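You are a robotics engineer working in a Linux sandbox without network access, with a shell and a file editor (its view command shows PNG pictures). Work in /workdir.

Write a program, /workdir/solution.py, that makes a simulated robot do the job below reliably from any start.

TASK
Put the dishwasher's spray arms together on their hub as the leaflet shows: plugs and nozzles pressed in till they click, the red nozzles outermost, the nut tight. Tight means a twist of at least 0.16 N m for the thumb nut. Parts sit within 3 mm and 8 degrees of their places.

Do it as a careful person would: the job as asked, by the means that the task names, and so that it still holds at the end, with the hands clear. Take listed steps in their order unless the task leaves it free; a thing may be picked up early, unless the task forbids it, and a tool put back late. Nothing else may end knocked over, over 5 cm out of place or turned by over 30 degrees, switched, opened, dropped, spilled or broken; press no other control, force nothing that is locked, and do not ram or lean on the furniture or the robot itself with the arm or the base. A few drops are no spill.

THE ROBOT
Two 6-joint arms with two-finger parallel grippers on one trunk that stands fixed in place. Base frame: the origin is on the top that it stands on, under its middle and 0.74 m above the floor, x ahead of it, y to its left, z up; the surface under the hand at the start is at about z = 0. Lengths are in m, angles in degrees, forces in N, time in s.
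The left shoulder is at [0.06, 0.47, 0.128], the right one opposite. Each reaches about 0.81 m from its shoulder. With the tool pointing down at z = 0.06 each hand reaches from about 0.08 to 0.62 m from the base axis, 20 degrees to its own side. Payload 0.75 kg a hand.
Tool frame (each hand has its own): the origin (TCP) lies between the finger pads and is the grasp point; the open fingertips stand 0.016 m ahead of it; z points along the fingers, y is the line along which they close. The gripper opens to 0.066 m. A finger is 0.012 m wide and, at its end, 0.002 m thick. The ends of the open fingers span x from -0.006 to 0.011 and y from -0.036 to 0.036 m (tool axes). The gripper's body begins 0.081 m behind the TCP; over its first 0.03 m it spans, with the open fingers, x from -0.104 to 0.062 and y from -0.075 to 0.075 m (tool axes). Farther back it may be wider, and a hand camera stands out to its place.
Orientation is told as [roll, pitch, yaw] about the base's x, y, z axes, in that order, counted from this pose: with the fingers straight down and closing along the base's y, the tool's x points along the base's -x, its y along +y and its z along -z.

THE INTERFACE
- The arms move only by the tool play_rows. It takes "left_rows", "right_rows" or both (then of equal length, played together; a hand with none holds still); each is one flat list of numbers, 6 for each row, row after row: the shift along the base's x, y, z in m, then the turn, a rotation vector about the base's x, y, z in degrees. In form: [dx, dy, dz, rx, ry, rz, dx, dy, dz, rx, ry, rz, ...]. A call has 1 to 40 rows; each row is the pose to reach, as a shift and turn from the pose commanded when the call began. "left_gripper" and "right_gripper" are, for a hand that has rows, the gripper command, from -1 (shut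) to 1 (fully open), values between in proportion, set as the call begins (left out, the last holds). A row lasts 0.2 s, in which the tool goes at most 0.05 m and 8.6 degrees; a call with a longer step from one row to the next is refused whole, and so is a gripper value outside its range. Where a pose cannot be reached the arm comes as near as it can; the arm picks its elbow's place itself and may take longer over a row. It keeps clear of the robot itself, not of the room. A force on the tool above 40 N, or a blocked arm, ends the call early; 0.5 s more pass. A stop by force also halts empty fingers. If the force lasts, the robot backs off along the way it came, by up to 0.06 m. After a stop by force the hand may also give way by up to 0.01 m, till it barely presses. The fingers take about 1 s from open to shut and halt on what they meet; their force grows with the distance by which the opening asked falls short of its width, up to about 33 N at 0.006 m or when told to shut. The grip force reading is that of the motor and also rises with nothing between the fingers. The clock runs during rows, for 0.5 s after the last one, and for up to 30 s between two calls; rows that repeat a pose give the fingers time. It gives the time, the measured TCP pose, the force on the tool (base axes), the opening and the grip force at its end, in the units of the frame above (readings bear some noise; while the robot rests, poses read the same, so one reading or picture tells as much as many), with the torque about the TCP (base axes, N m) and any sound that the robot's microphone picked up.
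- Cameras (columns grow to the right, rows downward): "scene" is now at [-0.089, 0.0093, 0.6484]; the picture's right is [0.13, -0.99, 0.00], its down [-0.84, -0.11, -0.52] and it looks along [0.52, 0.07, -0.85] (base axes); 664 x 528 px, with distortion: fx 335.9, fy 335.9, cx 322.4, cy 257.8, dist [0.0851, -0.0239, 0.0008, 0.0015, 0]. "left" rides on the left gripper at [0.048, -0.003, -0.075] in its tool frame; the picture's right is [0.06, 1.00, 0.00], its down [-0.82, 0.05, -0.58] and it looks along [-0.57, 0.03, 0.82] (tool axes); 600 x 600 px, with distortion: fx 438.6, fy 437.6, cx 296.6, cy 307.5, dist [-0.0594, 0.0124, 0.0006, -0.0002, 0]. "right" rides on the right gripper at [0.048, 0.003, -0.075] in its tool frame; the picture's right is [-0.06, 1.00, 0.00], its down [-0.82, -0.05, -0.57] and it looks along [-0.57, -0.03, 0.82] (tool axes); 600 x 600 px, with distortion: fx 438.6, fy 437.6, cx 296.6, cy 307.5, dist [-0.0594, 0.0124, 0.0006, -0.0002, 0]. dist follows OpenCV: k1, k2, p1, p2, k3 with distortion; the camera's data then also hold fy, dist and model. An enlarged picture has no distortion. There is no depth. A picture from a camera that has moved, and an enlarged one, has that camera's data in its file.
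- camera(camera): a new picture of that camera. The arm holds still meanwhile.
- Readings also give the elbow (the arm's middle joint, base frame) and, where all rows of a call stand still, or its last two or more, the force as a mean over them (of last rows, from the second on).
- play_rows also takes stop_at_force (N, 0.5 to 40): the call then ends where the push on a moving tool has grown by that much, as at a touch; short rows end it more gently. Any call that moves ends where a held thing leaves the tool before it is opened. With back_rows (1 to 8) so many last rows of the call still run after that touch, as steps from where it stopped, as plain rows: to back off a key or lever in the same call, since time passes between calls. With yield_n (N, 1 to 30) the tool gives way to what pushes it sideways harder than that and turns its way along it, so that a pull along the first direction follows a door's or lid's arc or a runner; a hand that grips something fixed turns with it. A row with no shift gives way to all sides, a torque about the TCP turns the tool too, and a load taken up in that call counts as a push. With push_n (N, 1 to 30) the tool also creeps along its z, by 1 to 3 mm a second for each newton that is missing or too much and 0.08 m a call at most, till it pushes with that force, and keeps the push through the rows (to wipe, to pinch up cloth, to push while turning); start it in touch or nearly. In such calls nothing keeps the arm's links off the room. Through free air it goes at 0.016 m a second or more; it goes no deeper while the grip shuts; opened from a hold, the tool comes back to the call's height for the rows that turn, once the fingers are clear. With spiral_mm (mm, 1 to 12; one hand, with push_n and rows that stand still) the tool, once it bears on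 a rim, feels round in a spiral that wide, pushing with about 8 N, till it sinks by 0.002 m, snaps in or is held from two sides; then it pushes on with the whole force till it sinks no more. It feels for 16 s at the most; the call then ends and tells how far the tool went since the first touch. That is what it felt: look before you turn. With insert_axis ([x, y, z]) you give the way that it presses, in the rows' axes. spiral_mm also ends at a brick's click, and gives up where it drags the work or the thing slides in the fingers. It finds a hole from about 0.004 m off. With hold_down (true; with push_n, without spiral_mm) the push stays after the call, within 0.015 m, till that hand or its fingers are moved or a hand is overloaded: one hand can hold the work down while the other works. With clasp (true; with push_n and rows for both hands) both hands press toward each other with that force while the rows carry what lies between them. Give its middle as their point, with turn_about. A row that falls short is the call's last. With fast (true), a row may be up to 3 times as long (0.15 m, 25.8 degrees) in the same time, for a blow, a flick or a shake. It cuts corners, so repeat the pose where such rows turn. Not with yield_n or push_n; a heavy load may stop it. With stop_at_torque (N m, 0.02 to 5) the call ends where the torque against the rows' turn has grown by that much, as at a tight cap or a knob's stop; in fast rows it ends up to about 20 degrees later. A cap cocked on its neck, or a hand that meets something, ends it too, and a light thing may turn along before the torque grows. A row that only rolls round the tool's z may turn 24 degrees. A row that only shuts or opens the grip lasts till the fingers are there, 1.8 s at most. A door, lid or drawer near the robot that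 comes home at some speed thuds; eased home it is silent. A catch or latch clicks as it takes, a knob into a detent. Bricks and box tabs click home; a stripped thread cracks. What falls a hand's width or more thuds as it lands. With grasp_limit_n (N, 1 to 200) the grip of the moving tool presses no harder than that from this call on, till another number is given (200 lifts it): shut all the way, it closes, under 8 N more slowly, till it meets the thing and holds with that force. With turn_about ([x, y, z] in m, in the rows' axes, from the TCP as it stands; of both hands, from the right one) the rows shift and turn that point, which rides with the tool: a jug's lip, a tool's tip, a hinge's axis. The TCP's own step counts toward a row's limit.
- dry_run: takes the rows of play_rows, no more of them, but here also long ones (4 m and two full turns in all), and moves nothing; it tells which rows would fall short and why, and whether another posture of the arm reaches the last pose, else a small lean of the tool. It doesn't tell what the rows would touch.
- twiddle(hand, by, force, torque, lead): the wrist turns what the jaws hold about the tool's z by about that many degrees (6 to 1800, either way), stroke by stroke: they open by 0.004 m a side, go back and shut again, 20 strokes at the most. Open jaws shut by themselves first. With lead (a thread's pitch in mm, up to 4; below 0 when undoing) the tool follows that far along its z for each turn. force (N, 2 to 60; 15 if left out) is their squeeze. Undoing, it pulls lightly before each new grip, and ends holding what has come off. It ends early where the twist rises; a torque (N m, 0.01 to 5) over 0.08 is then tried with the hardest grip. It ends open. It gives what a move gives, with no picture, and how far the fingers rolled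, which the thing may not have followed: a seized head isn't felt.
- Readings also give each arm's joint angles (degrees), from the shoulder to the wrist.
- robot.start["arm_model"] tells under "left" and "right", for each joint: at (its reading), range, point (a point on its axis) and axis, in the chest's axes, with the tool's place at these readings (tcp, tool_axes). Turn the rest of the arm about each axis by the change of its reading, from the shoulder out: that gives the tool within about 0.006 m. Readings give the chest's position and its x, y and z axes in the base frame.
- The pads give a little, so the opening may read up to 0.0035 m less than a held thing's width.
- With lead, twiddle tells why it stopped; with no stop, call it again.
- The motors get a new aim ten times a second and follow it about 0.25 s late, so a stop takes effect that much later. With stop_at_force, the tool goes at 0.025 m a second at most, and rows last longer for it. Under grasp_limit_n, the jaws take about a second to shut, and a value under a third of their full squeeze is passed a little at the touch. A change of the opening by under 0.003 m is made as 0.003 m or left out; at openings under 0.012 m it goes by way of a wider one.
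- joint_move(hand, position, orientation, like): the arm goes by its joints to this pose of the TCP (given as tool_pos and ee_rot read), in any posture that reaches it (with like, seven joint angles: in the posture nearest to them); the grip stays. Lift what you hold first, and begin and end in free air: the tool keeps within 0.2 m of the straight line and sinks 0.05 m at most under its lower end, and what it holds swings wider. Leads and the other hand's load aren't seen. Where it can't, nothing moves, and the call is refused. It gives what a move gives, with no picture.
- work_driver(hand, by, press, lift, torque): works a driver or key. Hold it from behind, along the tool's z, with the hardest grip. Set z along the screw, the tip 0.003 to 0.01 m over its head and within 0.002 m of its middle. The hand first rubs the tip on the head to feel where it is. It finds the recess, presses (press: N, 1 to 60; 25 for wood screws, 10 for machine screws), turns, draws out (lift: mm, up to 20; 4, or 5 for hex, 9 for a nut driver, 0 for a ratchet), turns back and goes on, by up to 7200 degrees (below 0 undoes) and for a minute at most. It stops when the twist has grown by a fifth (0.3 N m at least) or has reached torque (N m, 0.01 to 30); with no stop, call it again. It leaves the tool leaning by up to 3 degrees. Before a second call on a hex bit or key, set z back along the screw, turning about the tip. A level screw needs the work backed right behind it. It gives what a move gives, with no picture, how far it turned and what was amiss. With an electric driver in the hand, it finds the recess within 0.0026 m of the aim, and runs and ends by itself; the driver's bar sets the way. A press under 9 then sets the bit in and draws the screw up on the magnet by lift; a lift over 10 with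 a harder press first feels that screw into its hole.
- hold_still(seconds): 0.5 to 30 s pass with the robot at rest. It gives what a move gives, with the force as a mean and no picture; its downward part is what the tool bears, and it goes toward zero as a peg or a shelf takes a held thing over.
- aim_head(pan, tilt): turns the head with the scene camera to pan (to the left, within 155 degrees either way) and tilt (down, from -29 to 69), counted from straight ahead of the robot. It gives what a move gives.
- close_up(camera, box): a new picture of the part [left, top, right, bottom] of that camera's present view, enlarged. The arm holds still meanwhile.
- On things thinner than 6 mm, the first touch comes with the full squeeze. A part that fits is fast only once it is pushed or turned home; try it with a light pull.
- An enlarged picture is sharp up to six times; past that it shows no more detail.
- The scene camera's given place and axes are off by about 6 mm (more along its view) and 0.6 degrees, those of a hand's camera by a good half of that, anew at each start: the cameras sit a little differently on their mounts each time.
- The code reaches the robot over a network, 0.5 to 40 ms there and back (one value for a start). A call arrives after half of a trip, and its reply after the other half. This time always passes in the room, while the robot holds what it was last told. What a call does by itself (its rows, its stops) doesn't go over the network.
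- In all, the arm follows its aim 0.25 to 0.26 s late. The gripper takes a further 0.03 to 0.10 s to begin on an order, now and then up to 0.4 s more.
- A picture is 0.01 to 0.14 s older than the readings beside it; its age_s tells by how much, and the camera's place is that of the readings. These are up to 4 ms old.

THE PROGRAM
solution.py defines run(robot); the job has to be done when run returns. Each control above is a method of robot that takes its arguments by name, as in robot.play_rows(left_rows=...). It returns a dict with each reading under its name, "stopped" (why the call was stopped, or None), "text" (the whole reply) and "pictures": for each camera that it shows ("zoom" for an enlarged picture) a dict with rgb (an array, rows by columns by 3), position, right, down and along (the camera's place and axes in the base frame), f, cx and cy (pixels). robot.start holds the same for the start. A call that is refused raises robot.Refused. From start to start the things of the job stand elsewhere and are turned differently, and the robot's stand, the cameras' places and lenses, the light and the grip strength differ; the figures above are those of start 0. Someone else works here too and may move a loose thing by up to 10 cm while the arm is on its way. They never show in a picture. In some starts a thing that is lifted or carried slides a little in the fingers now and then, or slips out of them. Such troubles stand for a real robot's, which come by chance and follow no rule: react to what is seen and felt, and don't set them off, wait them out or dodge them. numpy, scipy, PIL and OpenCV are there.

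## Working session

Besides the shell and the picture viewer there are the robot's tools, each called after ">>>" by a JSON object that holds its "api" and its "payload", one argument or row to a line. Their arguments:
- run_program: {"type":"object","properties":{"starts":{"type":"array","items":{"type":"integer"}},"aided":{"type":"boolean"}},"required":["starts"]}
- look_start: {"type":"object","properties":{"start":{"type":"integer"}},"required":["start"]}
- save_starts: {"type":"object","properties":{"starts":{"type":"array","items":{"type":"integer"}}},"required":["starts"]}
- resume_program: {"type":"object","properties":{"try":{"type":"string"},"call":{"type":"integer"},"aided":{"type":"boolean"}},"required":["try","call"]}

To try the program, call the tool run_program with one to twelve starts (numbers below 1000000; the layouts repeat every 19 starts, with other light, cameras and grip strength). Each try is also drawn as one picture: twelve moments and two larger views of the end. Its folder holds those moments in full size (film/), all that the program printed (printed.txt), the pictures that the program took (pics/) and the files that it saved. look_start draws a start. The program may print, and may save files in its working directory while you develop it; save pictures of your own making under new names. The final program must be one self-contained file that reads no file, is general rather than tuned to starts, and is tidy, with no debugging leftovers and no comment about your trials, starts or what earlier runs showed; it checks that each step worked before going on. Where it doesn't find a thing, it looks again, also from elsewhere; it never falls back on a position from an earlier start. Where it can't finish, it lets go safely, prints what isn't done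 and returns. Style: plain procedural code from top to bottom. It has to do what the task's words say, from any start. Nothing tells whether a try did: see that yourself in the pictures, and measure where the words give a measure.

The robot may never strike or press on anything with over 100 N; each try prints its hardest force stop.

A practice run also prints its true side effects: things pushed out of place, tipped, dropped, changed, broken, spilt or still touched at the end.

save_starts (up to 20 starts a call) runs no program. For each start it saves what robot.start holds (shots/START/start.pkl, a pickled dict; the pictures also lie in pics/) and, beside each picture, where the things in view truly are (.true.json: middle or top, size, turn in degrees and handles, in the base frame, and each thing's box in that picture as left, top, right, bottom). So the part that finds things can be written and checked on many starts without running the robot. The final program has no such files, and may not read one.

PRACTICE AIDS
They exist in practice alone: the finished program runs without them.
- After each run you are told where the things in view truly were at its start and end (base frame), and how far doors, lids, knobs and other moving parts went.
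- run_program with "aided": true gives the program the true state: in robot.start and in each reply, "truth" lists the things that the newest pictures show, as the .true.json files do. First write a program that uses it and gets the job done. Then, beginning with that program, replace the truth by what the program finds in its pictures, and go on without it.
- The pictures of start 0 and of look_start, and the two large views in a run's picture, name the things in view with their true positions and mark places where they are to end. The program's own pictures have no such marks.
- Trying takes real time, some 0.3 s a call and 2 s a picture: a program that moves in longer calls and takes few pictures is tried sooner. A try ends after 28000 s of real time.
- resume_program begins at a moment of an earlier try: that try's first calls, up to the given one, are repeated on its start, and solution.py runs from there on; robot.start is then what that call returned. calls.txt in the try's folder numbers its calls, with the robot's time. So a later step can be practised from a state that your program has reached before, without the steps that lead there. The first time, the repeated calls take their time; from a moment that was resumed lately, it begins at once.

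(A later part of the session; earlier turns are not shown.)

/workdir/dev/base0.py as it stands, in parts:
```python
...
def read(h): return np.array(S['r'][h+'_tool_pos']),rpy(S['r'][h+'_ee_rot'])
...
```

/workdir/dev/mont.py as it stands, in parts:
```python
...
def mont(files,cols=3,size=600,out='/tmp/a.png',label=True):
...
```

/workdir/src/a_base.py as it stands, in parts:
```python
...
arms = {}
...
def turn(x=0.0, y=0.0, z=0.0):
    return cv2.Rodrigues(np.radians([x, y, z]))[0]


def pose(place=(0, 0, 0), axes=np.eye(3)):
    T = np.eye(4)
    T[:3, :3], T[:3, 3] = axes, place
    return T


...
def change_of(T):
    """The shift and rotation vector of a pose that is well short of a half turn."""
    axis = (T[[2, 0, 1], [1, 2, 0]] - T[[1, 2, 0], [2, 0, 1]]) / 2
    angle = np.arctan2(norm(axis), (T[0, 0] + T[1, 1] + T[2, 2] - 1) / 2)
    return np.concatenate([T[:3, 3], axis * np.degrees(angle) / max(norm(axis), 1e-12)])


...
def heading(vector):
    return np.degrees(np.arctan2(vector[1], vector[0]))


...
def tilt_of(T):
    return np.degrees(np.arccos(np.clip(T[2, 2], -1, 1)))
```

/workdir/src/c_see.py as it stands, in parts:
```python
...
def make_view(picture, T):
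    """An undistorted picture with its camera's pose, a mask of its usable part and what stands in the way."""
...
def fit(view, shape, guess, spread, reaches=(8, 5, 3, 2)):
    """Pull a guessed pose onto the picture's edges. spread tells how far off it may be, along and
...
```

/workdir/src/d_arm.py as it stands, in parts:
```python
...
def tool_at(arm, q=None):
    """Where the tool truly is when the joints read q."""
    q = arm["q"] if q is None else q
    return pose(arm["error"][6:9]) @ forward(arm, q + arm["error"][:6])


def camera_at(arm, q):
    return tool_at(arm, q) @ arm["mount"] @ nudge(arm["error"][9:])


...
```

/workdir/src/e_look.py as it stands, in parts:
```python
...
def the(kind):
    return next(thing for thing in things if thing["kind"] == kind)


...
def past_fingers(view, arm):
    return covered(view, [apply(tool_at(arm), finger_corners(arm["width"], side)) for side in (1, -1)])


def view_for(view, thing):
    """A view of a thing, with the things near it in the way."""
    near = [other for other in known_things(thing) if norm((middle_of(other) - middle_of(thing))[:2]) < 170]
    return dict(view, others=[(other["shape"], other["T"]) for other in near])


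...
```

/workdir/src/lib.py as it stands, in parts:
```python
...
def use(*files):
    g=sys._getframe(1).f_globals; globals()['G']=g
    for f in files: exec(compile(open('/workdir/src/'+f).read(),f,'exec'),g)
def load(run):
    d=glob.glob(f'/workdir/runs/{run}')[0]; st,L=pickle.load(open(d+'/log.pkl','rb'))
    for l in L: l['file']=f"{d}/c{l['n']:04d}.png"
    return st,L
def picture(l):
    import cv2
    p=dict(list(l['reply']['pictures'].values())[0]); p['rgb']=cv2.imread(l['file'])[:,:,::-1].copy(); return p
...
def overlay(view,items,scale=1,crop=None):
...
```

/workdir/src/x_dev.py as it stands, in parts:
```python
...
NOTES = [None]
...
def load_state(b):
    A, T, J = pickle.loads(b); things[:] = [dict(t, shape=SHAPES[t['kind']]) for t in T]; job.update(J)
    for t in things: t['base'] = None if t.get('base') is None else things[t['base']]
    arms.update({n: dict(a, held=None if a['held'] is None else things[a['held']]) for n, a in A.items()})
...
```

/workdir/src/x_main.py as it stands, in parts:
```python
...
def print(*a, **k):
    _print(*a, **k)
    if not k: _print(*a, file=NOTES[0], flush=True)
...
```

```bash
cd /workdir; python3 - <<'E'
import pickle,glob
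for r in sorted(glob.glob('runs/02*')):
    try: st,L=pickle.load(open(r+'/log.pkl','rb'))
    except Exception as e: print(r,e); continue
    T=[l for l in L if l['reply'].get('truth')]
    print(r,len(L),len(T))
    if T: last=T[-1]
print(last['call']); 
for t in last['reply']['truth'][:30]: print(t)
E
cat runs/024_start13/notes.txt | sed -n 1,400p | grep -v "twist" | cut -c1-170 | tail -190
```

```text
runs/020_start8 57 57
runs/021_start8 90 90
runs/022_start8 31 31
runs/023_start0 368 368
runs/023_start13 301 301
runs/023_start14 440 440
runs/023_start18 301 301
runs/023_start4 447 447
runs/023_start9 450 450
runs/024_start13 528 528
runs/025_start13 347 347
play_rows
{'name': 'spray arm hub', 'centre': [0.254, -0.094, 0.08], 'size': [0.15, 0.15, 0.145], 'yaw': -45.0, 'tilt': 6, 'foot_top_z': [-0.004, 0.163]}
{'name': 'bearing ring', 'centre': [0.254, -0.096, 0.062], 'size': [0.048, 0.048, 0.009], 'yaw': -70.0, 'tilt': 6, 'foot_top_z': [0.054, 0.069]}
{'name': 'wide wash arm', 'centre': [0.254, -0.094, 0.08], 'size': [0.28, 0.05, 0.028], 'yaw': -70.0, 'tilt': 6, 'foot_top_z': [0.051, 0.109]}
{'name': 'spacer bush', 'centre': [0.254, -0.091, 0.104], 'size': [0.032, 0.032, 0.02], 'yaw': -41.0, 'tilt': 6, 'foot_top_z': [0.092, 0.116]}
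{'name': 'narrow rinse arm', 'centre': [0.253, -0.089, 0.125], 'size': [0.27, 0.04, 0.022], 'yaw': -11.0, 'tilt': 6, 'foot_top_z': [0.106, 0.143]}
{'name': 'flush plug', 'centre': [0.293, -0.203, 0.102], 'size': [0.028, 0.028, 0.024], 'yaw': -103.0, 'tilt': 6, 'foot_top_z': [0.088, 0.116]}
{'name': 'flush plug', 'centre': [0.215, 0.018, 0.077], 'size': [0.028, 0.028, 0.024], 'yaw': -61.0, 'tilt': 6, 'foot_top_z': [0.063, 0.091]}
{'name': 'white nozzle', 'centre': [0.3, -0.097, 0.138], 'size': [0.017, 0.017, 0.025], 'yaw': -71.0, 'tilt': 6, 'foot_top_z': [0.124, 0.151]}
{'name': 'white nozzle', 'centre': [0.405, -0.291, 0.018], 'size': [0.017, 0.017, 0.025], 'yaw': -138.0, 'tilt': 0, 'foot_top_z': [0.005, 0.03]}
{'name': 'white nozzle', 'centre': [0.206, -0.079, 0.134], 'size': [0.017, 0.017, 0.025], 'yaw': -30.0, 'tilt': 6, 'foot_top_z': [0.12, 0.147]}
{'name': 'white nozzle', 'centre': [0.335, -0.104, 0.139], 'size': [0.017, 0.017, 0.025], 'yaw': 104.0, 'tilt': 6, 'foot_top_z': [0.125, 0.152]}
{'name': 'red nozzle', 'centre': [0.235, -0.383, 0.014], 'size': [0.017, 0.017, 0.025], 'yaw': 170.0, 'tilt': 90, 'foot_top_z': [0.005, 0.022]}
{'name': 'red nozzle', 'centre': [0.352, -0.265, 0.018], 'size': [0.017, 0.017, 0.025], 'yaw': -78.0, 'tilt': 0, 'foot_top_z': [0.005, 0.03]}
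{'name': 'thumb nut', 'centre': [0.253, -0.087, 0.147], 'size': [0.034, 0.034, 0.019], 'yaw': 100.0, 'tilt': 6, 'foot_top_z': [0.136, 0.159]}
{'name': 'blue t-shirt', 'centre': [0.478, -0.556, 0.049], 'corners': [[0.378, -0.606, 0.047], [0.582, -0.626, 0.014], [0.598, -0.481, 0.024], [0.381, -0.467, 0.031]], 'top_z': 0.141, 'own_corners': [[0.596, -0.56, 0.007], [0.453, -0.571, 0.006], [0.594, -0.492, 0.006], [0.552, -0.62, 0.006]], 'lies_open': 0.12, 'neck': [0.341, -0.534, 0.009]}
{'name': 'laundry basket', 'centre': [0.475, -0.554, 0.04], 'size': [0.19, 0.32, 0.08], 'yaw': -90.0, 'tilt': 0, 'foot_top_z': [0.0, 0.08]}
    [317] spot narrow arm [-1.15  0.12  1.69] [0.35 0.69 0.83] 0.88 69
    [320] settle 1 0.07 -0.57
    [321] hold [ 0.02  0.   -0.08 -0.06  0.29  0.  ] 0.95 53 (0, 0, 0, 0, 0, 0)
    [321] follow narrow arm [ 1.33 -0.48 -0.19] [ 0.63  1.04 -0.03] 0.97 88
    [321] lined up 1.36 -1.3
    [324] settle 2 0.49 -0.93
    [325] hold [ 0.01 -0.01  0.01 -0.04 -0.14  0.  ] 0.93 52 (0, 0, 0, 0, 0, 0)
    [325] follow narrow arm [-0.44  0.07 -0.17] [ 0.09 -0.   -0.1 ] 0.94 94
    [325] lined up 0.65 -0.81
    [328] hold [-0.05 -0.01  0.12 -0.06 -0.16  0.  ] 0.91 48 (0, 0, 0, 0, 0, 0)
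    [328] follow narrow arm [ 0.78  0.55 -1.53] [-0.11 -0.17 -1.05] 0.41 36
    [328] started [ 0.66 -1.61  6.79] 10.1
    [333] spot narrow arm [ 0.31 -0.01  0.07] [-0.5   0.   -1.51] 0.93 149
    [333] inspect white nozzle [-0.56 -0.67  7.75  0.07 -1.99 -0.  ] 0.88 70
    [335] settle 0 0.36 -1.14
    [337] press 8 [ 0.9   1.26 -1.31] [0.8, 5.5, 9.1]
    [338] press 12 [ 0.53  1.15 -2.52] [1.7, 1.2, 10.1]
    [339] press 16 [ 0.18  0.81 -3.31] [-1.3, -4.3, 8.9]
    [340] press 20 [-0.05  0.5  -3.4 ] [1.3, 4.7, 14.0]
    [341] press 24 [-0.14  0.99 -3.4 ] [0.2, 2.7, 16.3]
    [342] press 28 [-0.44  0.95 -4.89] [-2.0, -2.0, 16.9]
    [343] ['heard: snap']
    [343] press 32 [-1.87  0.42 -8.77] [0.0, 3.3, 18.1]
    [346] spot narrow arm [ 0.26  0.14 -0.13] [-0.1   0.18  2.09] 0.94 159
    [346] inspect white nozzle [-0.41 -0.29  1.31 -0.33 -1.11  0.  ] 0.84 66
    [346] == white nozzle: call 595 t 901.1
    [346] grip white nozzle right 1.6 (np.float64(0.0), array([-42.97,  -1.18, 132.14,   0.46,  49.53,   1.95]))
    [348] spot white nozzle [3.02 1.41 1.66] [ 0.22 -0.16  0.  ] 0.95 75
    [350] spot white nozzle [ 0.17 -0.16  0.28] [ 0.03 -0.26 -0.  ] 0.95 75
    [352] settle 0 0.24 -0.91
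    [353] width 15.7 16.94 [-0.21  0.11  0.81]
    [356] hold [-0.31  0.06  0.56 -0.18  0.41  0.  ] 0.98 54 (0, 0, 0, 0, 0, 0)
    [356] spot narrow arm [ 0.92  0.55 -0.39] [-0.01 -0.52 -0.05] 0.88 121
    [359] settle 1 0.52 -0.46
    [360] hold [ 0.04 -0.01 -0.07 -0.1   0.09  0.  ] 0.96 53 (0, 0, 0, 0, 0, 0)
    [360] follow narrow arm [0.16 0.11 0.27] [ 0.05  0.23 -0.09] 0.9 91
    [360] lined up 0.54 -0.33
    [363] hold [-0.23  0.05  0.12  0.42  0.83 -0.  ] 0.92 48 (0, 0, 0, 0, 0, 0)
    [363] follow narrow arm [-0.06 -0.03 -0.68] [ 0.07  0.11 -0.08] 0.37 35
    [363] started [0.82 0.84 7.19] 10.1
    [365] ['heard: thud']
    [368] spot narrow arm [-0.69  0.06 -0.06] [-0.43  0.03  3.17] 0.93 118
    [368] inspect white nozzle [ 0.04 -0.31 -0.94  0.31  0.13  0.  ] 0.33 22
Trying again, as the white nozzle is not on its seat.
    [368] == trouble: call 617 t 935.5
    [374] survey hub 0.95 [255.57 -37.17   0.  ] 0.0
    [374] turn narrow arm 1.5 0.24
    [374] turn wide arm 0.0 0.28
    [374] survey red nozzle 1.29 [ 356.27 -262.27   21.25] 0.0
    [374] survey red nozzle 1.19 [ 238.11 -383.45   13.22] 90.0
    [374] survey white nozzle 1.23 [ 341.31 -182.99   21.25] 0.0
    [376] spot narrow arm [ 4.75 -0.84  1.08] [-0.88  0.09 -1.28] 0.82 124
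    [376] inspect white nozzle [-0.77  0.51 -0.84  0.93 -0.06 -0.  ] 0.32 21
Trying again, as the white nozzle is not on its seat.
    [376] == trouble: call 625 t 948.6
    [382] survey hub 0.96 [255.57 -37.17   0.  ] 0.0
    [382] turn narrow arm 0.0 0.21
    [382] turn wide arm 0.0 0.28
    [382] survey red nozzle 1.3 [ 356.27 -262.27   21.25] 0.0
    [382] survey red nozzle 1.2 [ 238.11 -383.45   13.22] 90.0
    [382] survey white nozzle 1.22 [ 341.31 -182.99   21.25] 0.0
    [382] survey white nozzle 1.05 [ 315.87 -109.51    8.47] 90.0
    [382] grip white nozzle right 2.95 (np.float64(11.999999999999972), array([ -39.99,   14.37,  111.63,  -13.9 ,   50.44, -106.2 ]))
    [384] spot white nozzle [ 3.52 -0.28  2.19] [ 0.1  -0.01 -0.  ] 0.91 72
    [386] spot white nozzle [-0.24 -0.14  0.53] [-0.16  0.   -0.  ] 0.9 70
    [389] settle 1 0.57 -0.18
    [390] width 15.4 16.94 [-0.11  0.7   0.16]
    [393] hold [-0.49 -0.    0.91  0.11 -0.29  0.02] 0.96 49 (0, 0, 0, 0, 0, 0)
    [393] spot narrow arm [-1.98  3.06 -0.15] [ 0.05  0.11 -0.18] 0.58 26
Trying again, as the narrow arm is not where it was.
    [393] == trouble: call 642 t 997.4
    [398] survey hub 0.95 [255.57 -37.17   0.  ] 0.0
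    [398] turn narrow arm 0.0 0.22
    [398] turn wide arm 0.0 0.29
    [398] survey red nozzle 1.29 [ 356.27 -262.27   21.25] 0.0
    [398] survey red nozzle 1.19 [ 238.11 -383.45   13.22] 90.0
    [398] survey white nozzle 1.03 [ 315.87 -109.51    8.47] 90.0
    [400] hold [-0.26  0.09 -0.11  0.1   0.26  0.02] 0.98 51 (0, 0, 0, 0, 0, 0)
    [400] spot narrow arm [13.42 -4.35 -0.78] [ 0.21  0.39 -0.23] 0.5 38
Trying again, as the narrow arm is not where it was.
    [400] == trouble: call 649 t 1028.3
    [403] hold [ 0.   -0.04  0.   -0.37 -0.01 -0.08] 0.98 50 (0, 0, 0, 0, 0, 0)
    [404] settle 0 0.44 0.53
    [413] survey hub 0.96 [255.57 -37.17   0.  ] 0.0
    [413] turn narrow arm 0.0 0.22
    [413] turn wide arm 0.0 0.28
    [413] survey red nozzle 1.3 [ 356.27 -262.27   21.25] 0.0
    [413] survey red nozzle 1.18 [ 238.11 -383.45   13.22] 90.0
    [413] survey white nozzle 1.28 [ 318.88 -310.14   21.25] 0.0
    [413] survey white nozzle 1.03 [ 315.87 -109.51    8.47] 90.0
    [413] grip white nozzle right 1.61 (np.float64(0.0), array([-32.01,   2.59, 127.36,   0.46,  50.53,  -2.1 ]))
    [415] spot white nozzle [2.15 0.92 1.76] [ 0.1  -0.17  0.  ] 0.92 73
    [417] spot white nozzle [0.03 0.06 0.44] [ 0.05 -0.24 -0.  ] 0.97 77
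    [419] settle 0 0.93 -0.54
    [420] width 15.7 16.94 [0.39 0.4  0.44]
    [423] hold [-0.19  0.23  0.5   0.74  0.49  0.  ] 0.96 53 (0, 0, 0, 0, 0, 0)
    [423] spot narrow arm [ 4.8  -0.7   0.79] [-0.44 -0.11  0.08] 0.8 123
    [426] settle 1 0.28 -1.04
    [427] hold [-0.16 -0.11  1.73 -0.5   1.97  0.02] 0.95 54 (0, 0, 0, 0, 0, 0)
    [427] follow narrow arm [0.07 0.48 0.28] [-0.18  0.21  1.23] 0.95 86
    [427] lined up 2.85 -2.76
    [432] settle 4 0.51 -0.24
    [433] hold [-0.04 -0.05  0.03 -0.36  0.13  0.01] 0.96 55 (0, 0, 0, 0, 0, 0)
    [433] follow narrow arm [ 0.12 -0.15 -0.01] [-0.03  0.14  0.02] 0.91 95
    [433] lined up 0.74 -0.09
    [436] hold [-0.55  0.05  0.2   0.4   2.28 -0.03] 0.87 46 (0, 0, 0, 0, 0, 0)
    [436] follow narrow arm [-0.59  1.09 -1.44] [ 0.42  0.99 -0.2 ] 0.8 72
    [436] started [ 0.32 -0.85  7.88] 10.1
    [439] hold [ 0.15  0.03 -0.42  0.13  0.27 -0.01] 0.91 53 (0, 0, 0, 0, 0, 0)
    [439] spot narrow arm [16.5  -7.86  0.32] [-0.18 -0.4   0.39] 0.36 27
Trying again, as the narrow arm is not where it was.
    [439] == trouble: call 688 t 1113.8
    [444] survey hub 0.96 [255.57 -37.17   0.  ] 0.0
    [444] turn narrow arm 1.5 0.26
    [444] turn wide arm 0.0 0.27
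    [444] survey red nozzle 1.29 [ 356.27 -262.27   21.25] 0.0
    [444] survey red nozzle 1.18 [ 238.11 -383.45   13.22] 90.0
    [444] survey white nozzle 1.04 [ 315.87 -109.51    8.47] 90.0
    [446] hold [-0.02 -0.01  0.01 -0.01  0.03  0.  ] 0.93 54 (0, 0, 0, 0, 0, 0)
    [446] spot narrow arm [-16.11   9.31   0.7 ] [-0.15 -0.39 -0.91] 0.48 27
Trying again, as the narrow arm is not where it was.
    [446] == trouble: call 695 t 1143.5
    [449] hold [-0.   -0.03  1.17 -0.2   0.08  0.02] 0.93 55 (0, 0, 0, 0, 0, 0)
    [450] settle 0 0.6 0.53
    [459] survey hub 0.96 [255.57 -37.17   0.  ] 0.0
    [459] turn narrow arm 0.0 0.26
    [459] turn wide arm 0.0 0.27
    [459] survey red nozzle 1.28 [ 356.27 -262.27   21.25] 0.0
    [459] survey red nozzle 1.19 [ 238.11 -383.45   13.22] 90.0
    [459] survey white nozzle 1.27 [ 410.12 -289.2    21.25] 0.0
    [459] survey white nozzle 1.04 [ 315.87 -109.51    8.47] 90.0
    [459] grip white nozzle right 1.64 (np.float64(0.0), array([-27.73,  16.7 , 107.  ,   0.46,  56.79,   2.19]))
    [461] spot white nozzle [1.61 0.13 1.77] [ 0.22 -0.19  0.  ] 0.9 71
    [463] spot white nozzle [-0.22 -0.47  0.57] [-0.07 -0.25 -0.  ] 0.97 77
    [468] settle 3 0.56 -1.21
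    [469] width 15.7 16.94 [-0.46 -0.03  1.22]
    [472] hold [-0.24  0.07  0.49 -0.09  0.34 -0.  ] 0.95 52 (0, 0, 0, 0, 0, 0)
    [472] spot narrow arm [ 4.7  -0.44  1.21] [-0.4   0.06 -0.66] 0.78 118
    [478] settle 4 0.4 -0.5
    [479] hold [ 0.09  0.   -0.13  0.06 -0.01 -0.  ] 0.93 51 (0, 0, 0, 0, 0, 0)
    [479] follow narrow arm [0.16 0.07 0.01] [-0.18 -0.1  -0.05] 0.88 88
    [479] lined up 0.35 -0.62
    [482] hold [-0.08  0.    0.15  0.09 -0.22 -0.  ] 0.94 49 (0, 0, 0, 0, 0, 0)
    [482] follow narrow arm [-0.3   1.24 -1.79] [ 0.21  0.74 -0.75] 0.83 74
    [482] started [ 0.5  -0.95  9.18] 10.1
    [485] hold [-0.04  0.01  0.02 -0.08  0.23 -0.  ] 0.93 51 (0, 0, 0, 0, 0, 0)
    [485] spot narrow arm [ 0.38 -1.2   1.69] [-0.2  -0.49  1.45] 0.87 116
    [487] settle 0 0.11 -0.74
    [488] hold [ 0.11 -0.02 -0.17 -0.14  0.02  0.  ] 0.85 47 (0, 0, 0, 0, 0, 0)
    [488] follow narrow arm [-0.1  -0.06  0.5 ] [ 0.12 -0.33 -0.28] 0.86 84
    [488] lined up 0.47 -1.45
    [491] hold [ 0.43  0.04  0.06  0.31 -3.1   0.01] 0.98 51 (0, 0, 0, 0, 0, 0)
    [491] follow narrow arm [-0.4   1.54 -3.01] [0.19 0.67 0.21] 0.78 65
    [491] started [ 0.62 -1.15  8.04] 10.1
    [494] hold [-0.02 -0.01  0.06 -0.08 -0.31 -0.  ] 0.98 51 (0, 0, 0, 0, 0, 0)
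    [494] spot narrow arm [ 0.83 -2.1   1.2 ] [-0.51 -0.47  1.85] 0.81 109
    [498] settle 2 0.46 -0.03
    [499] hold [ 0.05  0.03 -0.11  0.26  0.21  0.01] 0.94 49 (0, 0, 0, 0, 0, 0)
    [499] follow narrow arm [-0.34  0.26  1.07] [-0.04 -0.13 -0.22] 0.95 94
    [499] lined up 0.71 -1.16
    [502] hold [-0.   -0.01 -0.02 -0.08  0.05 -0.  ] 1.0 52 (0, 0, 0, 0, 0, 0)
    [502] follow narrow arm [-1.02  1.44 -1.96] [ 0.18  0.26 -0.36] 0.83 72
    [502] started [ 1.16 -1.42  7.75] 10.1
    [505] hold [-0.05 -0.02  0.12 -0.17 -0.15 -0.01] 1.0 52 (0, 0, 0, 0, 0, 0)
    [505] spot narrow arm [ 0.16 -1.8   1.15] [-0.14 -0.58  1.29] 0.81 109
    [509] settle 2 0.44 -0.08
    [510] hold [ 0.06  0.03 -0.12  0.33  0.18  0.02] 0.96 50 (0, 0, 0, 0, 0, 0)
    [510] follow narrow arm [0.56 0.87 1.79] [ 0.36  0.19 -0.25] 0.8 78
    [510] lined up 0.75 -1.29
    [513] hold [-0.27  0.02  0.04  0.04  1.43  0.01] 1.0 52 (0, 0, 0, 0, 0, 0)
    [513] follow narrow arm [-0.65  1.49 -2.84] [0.03 0.27 0.39] 0.36 32
    [513] started [-0.52 -0.33  6.72] 10.1
    [515] ['heard: thud']
    [518] spot narrow arm [-0.02 -0.63 -0.93] [-0.75  0.11  3.25] 0.84 98
    [518] inspect white nozzle [-0.06  0.05 -0.65  0.35  0.36 -0.  ] 0.21 14
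Trying again, as the white nozzle is not on its seat.
    [518] == trouble: call 767 t 1274.0
    [524] survey hub 0.9 [255.57 -37.17   0.  ] 0.0
    [524] turn narrow arm 1.5 0.22
    [524] turn wide arm 0.0 0.28
    [524] survey red nozzle 1.28 [ 356.27 -262.27   21.25] 0.0
    [524] survey red nozzle 1.19 [ 238.11 -383.45   13.22] 90.0
    [524] survey white nozzle 1.14 [ 284.23 -115.04    8.47] 90.0
    [526] spot narrow arm [ 4.76 -0.79  1.11] [-0.72 -0.02 -1.35] 0.75 104
    [526] inspect white nozzle [-0.51 -0.02 -1.23  0.43  0.39  0.  ] 0.23 15
Trying again, as the white nozzle is not on its seat.
    [526] == trouble: call 775 t 1295.5
Giving up: the tries are used up.
Not fitted: white nozzle, white nozzle, red nozzle, red nozzle
calls 528 sim 1301.3 real 1761
```

```bash
cd /workdir; cat > src/t18.py <<'E'
import sys; sys.path.insert(0,'/workdir/src')
from lib import *
use('a_base.py','b_shapes.py','c_see.py','d_arm.py','e_look.py','f_plan.py','g_hands.py','h_job.py','x_dev.py')
st,L=load(sys.argv[1]); a,b=int(sys.argv[2]),int(sys.argv[3])
for l in L:
    if a<=l['n']<=b:
        r=l['reply']; tr=r.get('truth') or []
        bar=[t for t in tr if t['name']=='narrow rinse arm']; nz=[t for t in tr if 'nozzle' in t['name'] and t['centre'][2]>0.1]
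        print(l['n'],l['call'],r.get('right_tool_pos'),r.get('right_contact_force'),r.get('right_width'),r.get('heard'))
        if l['call']=='camera':
            for t in bar+nz: print('       ',{k:v for k,v in t.items() if k!='size'})
E
python3 src/t18.py 024_start13 356 368; python3 src/t18.py 024_start13 499 518; python3 src/t18.py 025_start13 73 84
```

```text
356 camera None None None None
        {'name': 'narrow rinse arm', 'centre': [0.252, -0.043, 0.118], 'yaw': -27.0, 'tilt': 0, 'foot_top_z': [0.107, 0.129]}
        {'name': 'white nozzle', 'centre': [0.294, -0.065, 0.129], 'yaw': -78.0, 'tilt': 1, 'foot_top_z': [0.116, 0.141]}
        {'name': 'white nozzle', 'centre': [0.339, -0.064, 0.161], 'yaw': -62.0, 'tilt': 2, 'foot_top_z': [0.148, 0.174]}
        {'name': 'white nozzle', 'centre': [0.209, -0.021, 0.129], 'yaw': 51.0, 'tilt': 1, 'foot_top_z': [0.116, 0.141]}
357 play_rows [0.328, -0.0756, 0.161] [6.9, 9.2, 2.2] 0.0157 None
358 play_rows [0.3277, -0.0766, 0.1564] [4.0, 5.2, 1.5] 0.0157 None
359 play_rows [0.3268, -0.0768, 0.1566] [1.6, 3.5, 0.2] 0.0157 None
360 camera None None None None
        {'name': 'narrow rinse arm', 'centre': [0.252, -0.043, 0.118], 'yaw': -27.0, 'tilt': 0, 'foot_top_z': [0.107, 0.129]}
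        {'name': 'white nozzle', 'centre': [0.294, -0.065, 0.129], 'yaw': -78.0, 'tilt': 1, 'foot_top_z': [0.116, 0.141]}
        {'name': 'white nozzle', 'centre': [0.326, -0.081, 0.141], 'yaw': -62.0, 'tilt': 1, 'foot_top_z': [0.129, 0.154]}
        {'name': 'white nozzle', 'centre': [0.209, -0.021, 0.129], 'yaw': 51.0, 'tilt': 1, 'foot_top_z': [0.116, 0.141]}
361 play_rows [0.3273, -0.0763, 0.1513] [-2.0, -2.0, 2.3] 0.0157 None
362 play_rows [0.3278, -0.0756, 0.15] [-4.8, -7.2, 4.6] 0.0157 None
363 camera None None None None
        {'name': 'narrow rinse arm', 'centre': [0.251, -0.043, 0.119], 'yaw': -24.0, 'tilt': 3, 'foot_top_z': [0.1, 0.137]}
        {'name': 'white nozzle', 'centre': [0.296, -0.063, 0.127], 'yaw': -74.0, 'tilt': 3, 'foot_top_z': [0.114, 0.14]}
        {'name': 'white nozzle', 'centre': [0.327, -0.08, 0.135], 'yaw': -62.0, 'tilt': 2, 'foot_top_z': [0.122, 0.148]}
        {'name': 'white nozzle', 'centre': [0.208, -0.023, 0.132], 'yaw': 54.0, 'tilt': 4, 'foot_top_z': [0.119, 0.145]}
364 play_rows [0.3278, -0.0755, 0.1502] [2.0, 1.8, 2.5] 0.0157 None
365 play_rows [0.3278, -0.0755, 0.1504] [1.3, 1.8, 0.6] 0.0256 thud
366 play_rows [0.3283, -0.0749, 0.1747] [3.2, 5.7, 2.1] 0.0256 None
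367 play_rows [0.3284, -0.0732, 0.1861] [6.1, 8.9, 2.9] 0.0397 None
368 camera None None None None
        {'name': 'narrow rinse arm', 'centre': [0.251, -0.043, 0.118], 'yaw': -24.0, 'tilt': 0, 'foot_top_z': [0.107, 0.129]}
        {'name': 'white nozzle', 'centre': [0.295, -0.062, 0.129], 'yaw': -74.0, 'tilt': 1, 'foot_top_z': [0.116, 0.141]}
        {'name': 'white nozzle', 'centre': [0.208, -0.023, 0.129], 'yaw': 54.0, 'tilt': 1, 'foot_top_z': [0.116, 0.141]}
499 camera None None None None
        {'name': 'narrow rinse arm', 'centre': [0.251, -0.043, 0.118], 'yaw': -20.0, 'tilt': 0, 'foot_top_z': [0.107, 0.129]}
        {'name': 'white nozzle', 'centre': [0.297, -0.059, 0.129], 'yaw': -70.0, 'tilt': 0, 'foot_top_z': [0.116, 0.141]}
        {'name': 'white nozzle', 'centre': [0.206, -0.026, 0.129], 'yaw': 58.0, 'tilt': 1, 'foot_top_z': [0.116, 0.141]}
        {'name': 'white nozzle', 'centre': [0.331, -0.071, 0.14], 'yaw': 59.0, 'tilt': 1, 'foot_top_z': [0.128, 0.153]}
500 play_rows [0.3317, -0.0657, 0.1507] [-2.0, -3.2, 0.8] 0.0157 None
501 play_rows [0.3317, -0.0655, 0.1474] [-0.6, -0.8, 3.9] 0.0157 None
502 camera None None None None
        {'name': 'narrow rinse arm', 'centre': [0.251, -0.043, 0.119], 'yaw': -19.0, 'tilt': 3, 'foot_top_z': [0.101, 0.137]}
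        {'name': 'white nozzle', 'centre': [0.297, -0.059, 0.127], 'yaw': -70.0, 'tilt': 3, 'foot_top_z': [0.114, 0.14]}
        {'name': 'white nozzle', 'centre': [0.207, -0.027, 0.132], 'yaw': 59.0, 'tilt': 3, 'foot_top_z': [0.119, 0.145]}
        {'name': 'white nozzle', 'centre': [0.331, -0.07, 0.133], 'yaw': 59.0, 'tilt': 2, 'foot_top_z': [0.12, 0.146]}
503 play_rows [0.3313, -0.0646, 0.1625] [3.4, 7.2, 1.6] 0.0157 None
504 play_rows [0.3414, -0.0453, 0.1723] [0.6, 0.6, -1.5] 0.0157 None
505 camera None None None None
        {'name': 'narrow rinse arm', 'centre': [0.251, -0.043, 0.118], 'yaw': -19.0, 'tilt': 0, 'foot_top_z': [0.107, 0.129]}
        {'name': 'white nozzle', 'centre': [0.297, -0.058, 0.129], 'yaw': -69.0, 'tilt': 0, 'foot_top_z': [0.116, 0.141]}
        {'name': 'white nozzle', 'centre': [0.206, -0.027, 0.129], 'yaw': 59.0, 'tilt': 1, 'foot_top_z': [0.116, 0.141]}
        {'name': 'white nozzle', 'centre': [0.341, -0.05, 0.158], 'yaw': 58.0, 'tilt': 1, 'foot_top_z': [0.145, 0.171]}
506 play_rows [0.3312, -0.0653, 0.1628] [-1.0, -3.0, -3.1] 0.0157 None
507 play_rows [0.3313, -0.0644, 0.1545] [5.5, 9.2, 2.7] 0.0157 None
508 play_rows [0.3304, -0.0649, 0.1549] [2.4, 3.7, -0.4] 0.0157 None
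509 play_rows [0.33, -0.0654, 0.1559] [-1.4, -3.2, -2.9] 0.0157 None
510 camera None None None None
        {'name': 'narrow rinse arm', 'centre': [0.251, -0.043, 0.118], 'yaw': -19.0, 'tilt': 0, 'foot_top_z': [0.107, 0.129]}
        {'name': 'white nozzle', 'centre': [0.297, -0.058, 0.129], 'yaw': -69.0, 'tilt': 0, 'foot_top_z': [0.116, 0.141]}
        {'name': 'white nozzle', 'centre': [0.206, -0.027, 0.129], 'yaw': 59.0, 'tilt': 1, 'foot_top_z': [0.116, 0.141]}
        {'name': 'white nozzle', 'centre': [0.33, -0.07, 0.141], 'yaw': 59.0, 'tilt': 1, 'foot_top_z': [0.128, 0.154]}
511 play_rows [0.3306, -0.0654, 0.1521] [-2.4, -2.9, 1.7] 0.0157 None
512 play_rows [0.3308, -0.065, 0.1497] [-2.0, -3.9, 3.5] 0.0157 None
513 camera None None None None
        {'name': 'narrow rinse arm', 'centre': [0.251, -0.043, 0.119], 'yaw': -16.0, 'tilt': 3, 'foot_top_z': [0.101, 0.137]}
        {'name': 'white nozzle', 'centre': [0.298, -0.056, 0.127], 'yaw': -66.0, 'tilt': 3, 'foot_top_z': [0.114, 0.14]}
        {'name': 'white nozzle', 'centre': [0.206, -0.03, 0.132], 'yaw': 63.0, 'tilt': 3, 'foot_top_z': [0.119, 0.145]}
        {'name': 'white nozzle', 'centre': [0.33, -0.07, 0.135], 'yaw': 59.0, 'tilt': 3, 'foot_top_z': [0.122, 0.148]}
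514 play_rows [0.3307, -0.0651, 0.1499] [-0.1, -0.1, -0.2] 0.0157 None
515 play_rows [0.3307, -0.065, 0.15] [-0.3, -0.4, -1.7] 0.0256 thud
516 play_rows [0.3313, -0.064, 0.1769] [-1.6, -3.7, -1.8] 0.0256 None
517 play_rows [0.3318, -0.0649, 0.1864] [-0.7, 0.5, -1.1] 0.0397 None
518 camera None None None None
        {'name': 'narrow rinse arm', 'centre': [0.251, -0.043, 0.118], 'yaw': -16.0, 'tilt': 0, 'foot_top_z': [0.107, 0.129]}
        {'name': 'white nozzle', 'centre': [0.298, -0.056, 0.129], 'yaw': -66.0, 'tilt': 0, 'foot_top_z': [0.116, 0.141]}
        {'name': 'white nozzle', 'centre': [0.205, -0.03, 0.129], 'yaw': 62.0, 'tilt': 1, 'foot_top_z': [0.116, 0.141]}
73 camera None None None None
        {'name': 'narrow rinse arm', 'centre': [0.251, -0.042, 0.118], 'yaw': -32.0, 'tilt': 0, 'foot_top_z': [0.107, 0.129]}
        {'name': 'white nozzle', 'centre': [0.292, -0.068, 0.129], 'yaw': -92.0, 'tilt': 1, 'foot_top_z': [0.116, 0.142]}
        {'name': 'white nozzle', 'centre': [0.323, -0.086, 0.141], 'yaw': -66.0, 'tilt': 1, 'foot_top_z': [0.128, 0.153]}
        {'name': 'white nozzle', 'centre': [0.211, -0.017, 0.129], 'yaw': -51.0, 'tilt': 2, 'foot_top_z': [0.116, 0.142]}
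74 play_rows [0.3241, -0.0814, 0.1516] [-1.5, -0.3, 2.5] 0.0157 None
75 play_rows [0.3244, -0.0812, 0.1508] [-1.9, -3.6, 5.8] 0.0157 None
76 play_rows [0.3246, -0.0809, 0.1506] [3.1, 6.6, 11.8] 0.0157 None
77 play_rows [0.3248, -0.0809, 0.1501] [-0.5, -2.2, 12.8] 0.0157 None
78 play_rows [0.3247, -0.0809, 0.1501] [0.1, -1.7, 12.3] 0.0157 None
79 play_rows [0.3249, -0.0807, 0.1485] [3.3, 4.6, 23.6] 0.0157 None
80 play_rows [0.3243, -0.0817, 0.147] [2.2, 3.3, 21.1] 0.0157 None
81 play_rows [0.3243, -0.0814, 0.1373] [0.6, -1.6, 19.4] 0.0157 None
82 play_rows [0.324, -0.0824, 0.1364] [6.7, 7.6, 31.6] 0.0157 None
83 play_rows [0.3242, -0.0807, 0.1391] [-4.6, -5.9, -1.7] 0.0157 None
84 camera None None None None
        {'name': 'narrow rinse arm', 'centre': [0.251, -0.043, 0.119], 'yaw': -34.0, 'tilt': 2, 'foot_top_z': [0.102, 0.135]}
        {'name': 'white nozzle', 'centre': [0.291, -0.07, 0.128], 'yaw': -94.0, 'tilt': 3, 'foot_top_z': [0.115, 0.141]}
        {'name': 'white nozzle', 'centre': [0.323, -0.085, 0.131], 'yaw': -56.0, 'tilt': 46, 'foot_top_z': [0.114, 0.148]}
        {'name': 'white nozzle', 'centre': [0.212, -0.016, 0.131], 'yaw': -54.0, 'tilt': 2, 'foot_top_z': [0.119, 0.144]}
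```

```bash
cd /workdir; for d in runs/023_* runs/024_* runs/025_*; do echo $d; grep -h "^calls" $d/printed.txt; ls -l --time-style=full-iso $d/printed.txt | cut -c30-70; done; grep -h "==" runs/023_start13/printed.txt runs/024_start13/notes.txt | head -20; ls /workdir/shots | head -30; cat shots/0/pics/*right*.true.json | head -c 900; ls runs/025_start13 | grep -v "^c0" ; ls runs/025_start13/pics | head
```

```text
runs/023_start0
calls 368 sim 658.8 real 853
2 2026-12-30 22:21:15.421380470 +0000 run
runs/023_start13
calls 301 sim 494.6 real 760
0 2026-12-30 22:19:44.365377142 +0000 run
runs/023_start14
calls 440 sim 872.5 real 1161
0 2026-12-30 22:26:42.305392418 +0000 run
runs/023_start18
calls 301 sim 488.4 real 761
7 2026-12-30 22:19:46.013377203 +0000 run
runs/023_start4
calls 447 sim 773.7 real 1037
5 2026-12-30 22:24:38.449387891 +0000 run
runs/023_start9
calls 450 sim 784.7 real 1065
1 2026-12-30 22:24:49.509388295 +0000 run
runs/024_start13
calls 528 sim 1301.3 real 1761
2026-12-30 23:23:25.416312843 +0000 runs/
runs/025_start13
calls 347 sim 1266.8 real 1570
 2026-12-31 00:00:10.700393444 +0000 runs
== calibrated: call 27 (own 27) t 54.4
== calibrated: call 57 (own 57) t 117.5
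== ring: call 89 (own 89) t 173.4
== wide arm: call 117 (own 117) t 221.9
== plug: call 163 (own 163) t 295.8
== plug: call 200 (own 200) t 352.3
== spacer: call 225 (own 225) t 396.3
== narrow arm: call 249 (own 249) t 437.3
== trouble: call 279 (own 279) t 485.4
== trouble: call 285 (own 285) t 494.6
== trouble: call 289 (own 289) t 494.6
== trouble: call 293 (own 293) t 494.6
== trouble: call 297 (own 297) t 494.6
== trouble: call 301 (own 301) t 494.6
    [169] == nut: call 418 t 639.0
    [204] == white nozzle: call 453 t 693.4
    [263] == trouble: call 512 t 781.4
    [346] == white nozzle: call 595 t 901.1
    [368] == trouble: call 617 t 935.5
    [376] == trouble: call 625 t 948.6
0
1
10
11
12
13
14
15
16
17
18
2
3
4
5
6
7
8
9
{"time_s": 0.0, "things": [{"name": "spray arm hub", "centre": [0.319, 0.113, 0.073], "size": [0.15, 0.15, 0.145], "yaw": -174.0, "tilt": 0, "foot_top_z": [0.0, 0.145], "box": [562, 26, 611, 205]}, {"name": "bearing ring", "centre": [0.259, 0.286, 0.01], "size": [0.048, 0.048, 0.009], "yaw": -92.0, "tilt": 0, "foot_top_z": [0.005, 0.014]}, {"name": "wide wash arm", "centre": [0.335, 0.447, 0.019], "size": [0.28, 0.05, 0.028], "yaw": -2.0, "tilt": 0, "foot_top_z": [0.005, 0.033]}, {"name": "spacer bush", "centre": [0.398, 0.28, 0.015], "size": [0.032, 0.032, 0.02], "yaw": 166.0, "tilt": 0, "foot_top_z": [0.005, 0.025]}, {"name": "narrow rinse arm", "centre": [0.332, 0.362, 0.016], "size": [0.27, 0.04, 0.022], "yaw": -2.0, "tilt": 0, "foot_top_z": [0.005, 0.027]}, {"name": "flush plug", "centre": [0.438, -0.138, 0.017], "size": [0.028, 0.028, 0.024], "yaw": -84.0, "tilt": 0, "foot_top_z": calls.txt
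cp_0446.pkl
cp_0477.pkl
cp_0502.pkl
cp_0522.pkl
cp_0579.pkl
cp_0602.pkl
cp_0641.pkl
cp_0662.pkl
cp_0689.pkl
cp_0696.pkl
cp_0719.pkl
cp_0726.pkl
cp_0749.pkl
cp_0756.pkl
film
film.png
log.pkl
notes.txt
pics
printed.txt
solution.py
465_right.json
465_right.png
467_right.json
467_right.png
469_right.json
469_right.png
475_right.json
475_right.png
479_right.json
479_right.png
```

```bash
cd /workdir; cat > src/t19.py <<'E'
import sys; sys.path.insert(0,'/workdir/src')
from lib import *
use('a_base.py','b_shapes.py','c_see.py','d_arm.py','e_look.py','f_plan.py','g_hands.py','h_job.py','x_dev.py')
import re
NOTES[0]=None
note=lambda *a:None
run_=sys.argv[1]
st,L=load(run_); byn={l['n']:l for l in L}
ns=[int(m.group(1)) for m in re.finditer(r'\[(\d+)\] started',open(glob.glob(f'/workdir/runs/{run_}')[0]+'/notes.txt').read())]
ims=[]
for n in ns:
    l=byn[n]; load_state(l['state']); arm=arms['right']; thing=arm['held']
    if not thing or 'nozzle' not in thing['kind']: continue
    v=past_fingers(make_view(picture(l),camera_at(arm,arm['q'])),arm)
    thing['T']=tool_at(arm)@arm['hold']
    m=fit(view_for(v,thing),thing['shape'],thing['T'],[2]*6,(12,8,5,3,2)); thing['T']=m['T']
    bar=the('narrow arm'); T0=bar['T']; s=np.sign(thing['seat'][0,3]); piv=pose((s*15.9,0,0)); res=[]
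    for rock in (0,3):
        for spin in (0,-3,3):
            g=T0@piv@pose(axes=turn(y=s*rock,z=spin))@inv(piv)
            m=fit(view_for(v,bar),bar['shape'],g,[1.5,1.5,2,1,1.5,2],(20,12,8,5,3,2)); res.append((m['share'],m['count'],rock,spin,m['T']))
    res.sort(key=lambda r:-r[0]); T=res[0][4]
    tr=[t for t in l['reply']['truth'] if t['name']=='narrow rinse arm'][0]
    prev=[p for p in L if p['n']<n and p['state']][-1]; tp=[t for t in prev['reply']['truth'] if t['name']=='narrow rinse arm'][0]
    print(n,thing['seat'][0,3].round(),'shares',np.array([r[0] for r in res]),res[0][1:4],'chg',change_of(inv(T0)@T),'rel',change_of(inv(T@pose(thing['seat'][:3,3]))@thing['T']@pose(axes=turn(z=-heading((inv(T)@thing['T'])[:3,0]))))[:5],'true',tr['yaw']-tp['yaw'],tr['tilt'], 'lean',round(180-tilt_of(tool_at(arm))),'along',abs(tool_at(arm)[:3,1]@T[:3,0]).round(2))
    ims.append(overlay(view_for(v,bar),[(bar['shape'],T)]))
mont(ims[:12],4,450)
E
python3 src/t19.py 024_start13
```

```text
185 48.0 shares [0.93 0.93 0.93 0.92 0.51 0.48] (np.int64(113), 0, 0) chg [-0.35 -0.24  0.86 -0.25  2.68  0.48] rel [-0.05 -0.15  7.77  0.12 -2.37] true 1.0 3 lean 1 along 1.0
221 -48.0 shares [0.83 0.83 0.82 0.82 0.53 0.51] (np.int64(101), 3, 0) chg [ 0.93 -0.16  0.65 -0.68 -2.8  -0.58] rel [0.07 0.07 7.82 0.63 2.28] true -1.0 3 lean 1 along 0.96
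238 -48.0 shares [0.93 0.93 0.93 0.84 0.52 0.45] (np.int64(114), 0, 0) chg [ 0.5   0.5   0.56 -0.11 -2.7  -0.19] rel [ 0.19  0.27  7.61 -0.43  2.88] true 0.0 3 lean 1 along 0.96
250 -48.0 shares [0.91 0.9  0.9  0.89 0.87 0.27] (np.int64(84), 3, -3) chg [ 0.46  0.59 -0.1   0.05 -2.67  0.03] rel [ 0.4   0.04  8.77 -0.37  2.58] true 0.0 3 lean 1 along 0.0
262 -48.0 shares [0.93 0.93 0.92 0.92 0.92 0.36] (np.int64(89), 0, 0) chg [ 1.39  0.27  0.12 -0.13 -2.69 -0.54] rel [-1.29 -0.32 11.08 -0.61  1.57] true -1.0 3 lean 2 along 0.01
281 -48.0 shares [0.93 0.93 0.93 0.92 0.6  0.56] (np.int64(112), 0, 0) chg [ 0.36 -0.17  0.42 -0.3  -2.59 -0.51] rel [ 0.25  0.17  7.56 -0.27  2.56] true 0.0 3 lean 1 along 0.96
294 -48.0 shares [0.99 0.99 0.99 0.45 0.23 0.22] (np.int64(77), 0, 3) chg [ 0.78  0.31  0.58  0.25 -2.66  4.84] rel [ 0.32  3.54 10.79 -0.66  2.81] true 5.0 3 lean 1 along 0.09
314 -48.0 shares [0.98 0.98 0.98 0.98 0.85 0.44] (np.int64(82), 0, 0) chg [ 0.38  0.08  0.41  0.22 -2.46 -1.72] rel [ 0.71 -0.06  9.06 -0.33  3.01] true -2.0 3 lean 1 along 0.03
328 -48.0 shares [0.96 0.94 0.91 0.9  0.3  0.3 ] (np.int64(82), 0, -3) chg [ 0.23  0.74 -0.37  0.05 -2.42 -1.32] rel [ 0.7  -0.11  9.17 -0.28  2.76] true -1.0 3 lean 1 along 0.02
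363 84.0 shares [0.95 0.94 0.94 0.57 0.5  0.49] (np.int64(79), 3, 3) chg [-0.86 -0.3   1.17 -0.19  3.5   3.53] rel [-0.28 -3.78 11.17 -1.09 -3.46] true 3.0 3 lean 1 along 1.0
436 84.0 shares [0.92 0.91 0.91 0.89 0.46 0.42] (np.int64(84), 0, -3) chg [-0.66  0.12  0.11 -0.27  2.26  0.15] rel [ 0.28 -0.06  8.08 -2.88 -2.07] true 1.0 3 lean 1 along 1.0
482 84.0 shares [0.94 0.94 0.91 0.88 0.47 0.4 ] (np.int64(83), 3, 0) chg [-0.1  -0.34  1.24 -0.33  3.18  0.34] rel [-0.27 -0.33  9.69  0.23 -3.25] true 0.0 3 lean 1 along 1.0
491 84.0 shares [0.95 0.95 0.94 0.94 0.93 0.44] (np.int64(77), 0, -3) chg [-0.4   0.09 -0.44 -0.59  2.67  0.99] rel [ 0.23 -0.13  8.41  2.49 -2.73] true 1.0 3 lean 1 along 1.0
502 84.0 shares [0.97 0.95 0.86 0.85 0.84 0.48] (np.int64(86), 3, 0) chg [-0.47  0.03  0.57 -0.12  2.89  0.51] rel [ 0.1  -0.06  9.02 -0.64 -2.89] true 1.0 3 lean 4 along 1.0
513 84.0 shares [0.91 0.88 0.46 0.43 0.42 0.37] (np.int64(74), 3, 3) chg [-0.05 -0.44 -0.08 -0.35  3.05  3.75] rel [-1.06 -5.75 11.23 -1.98 -3.26] true 3.0 3 lean 4 along 1.0
```

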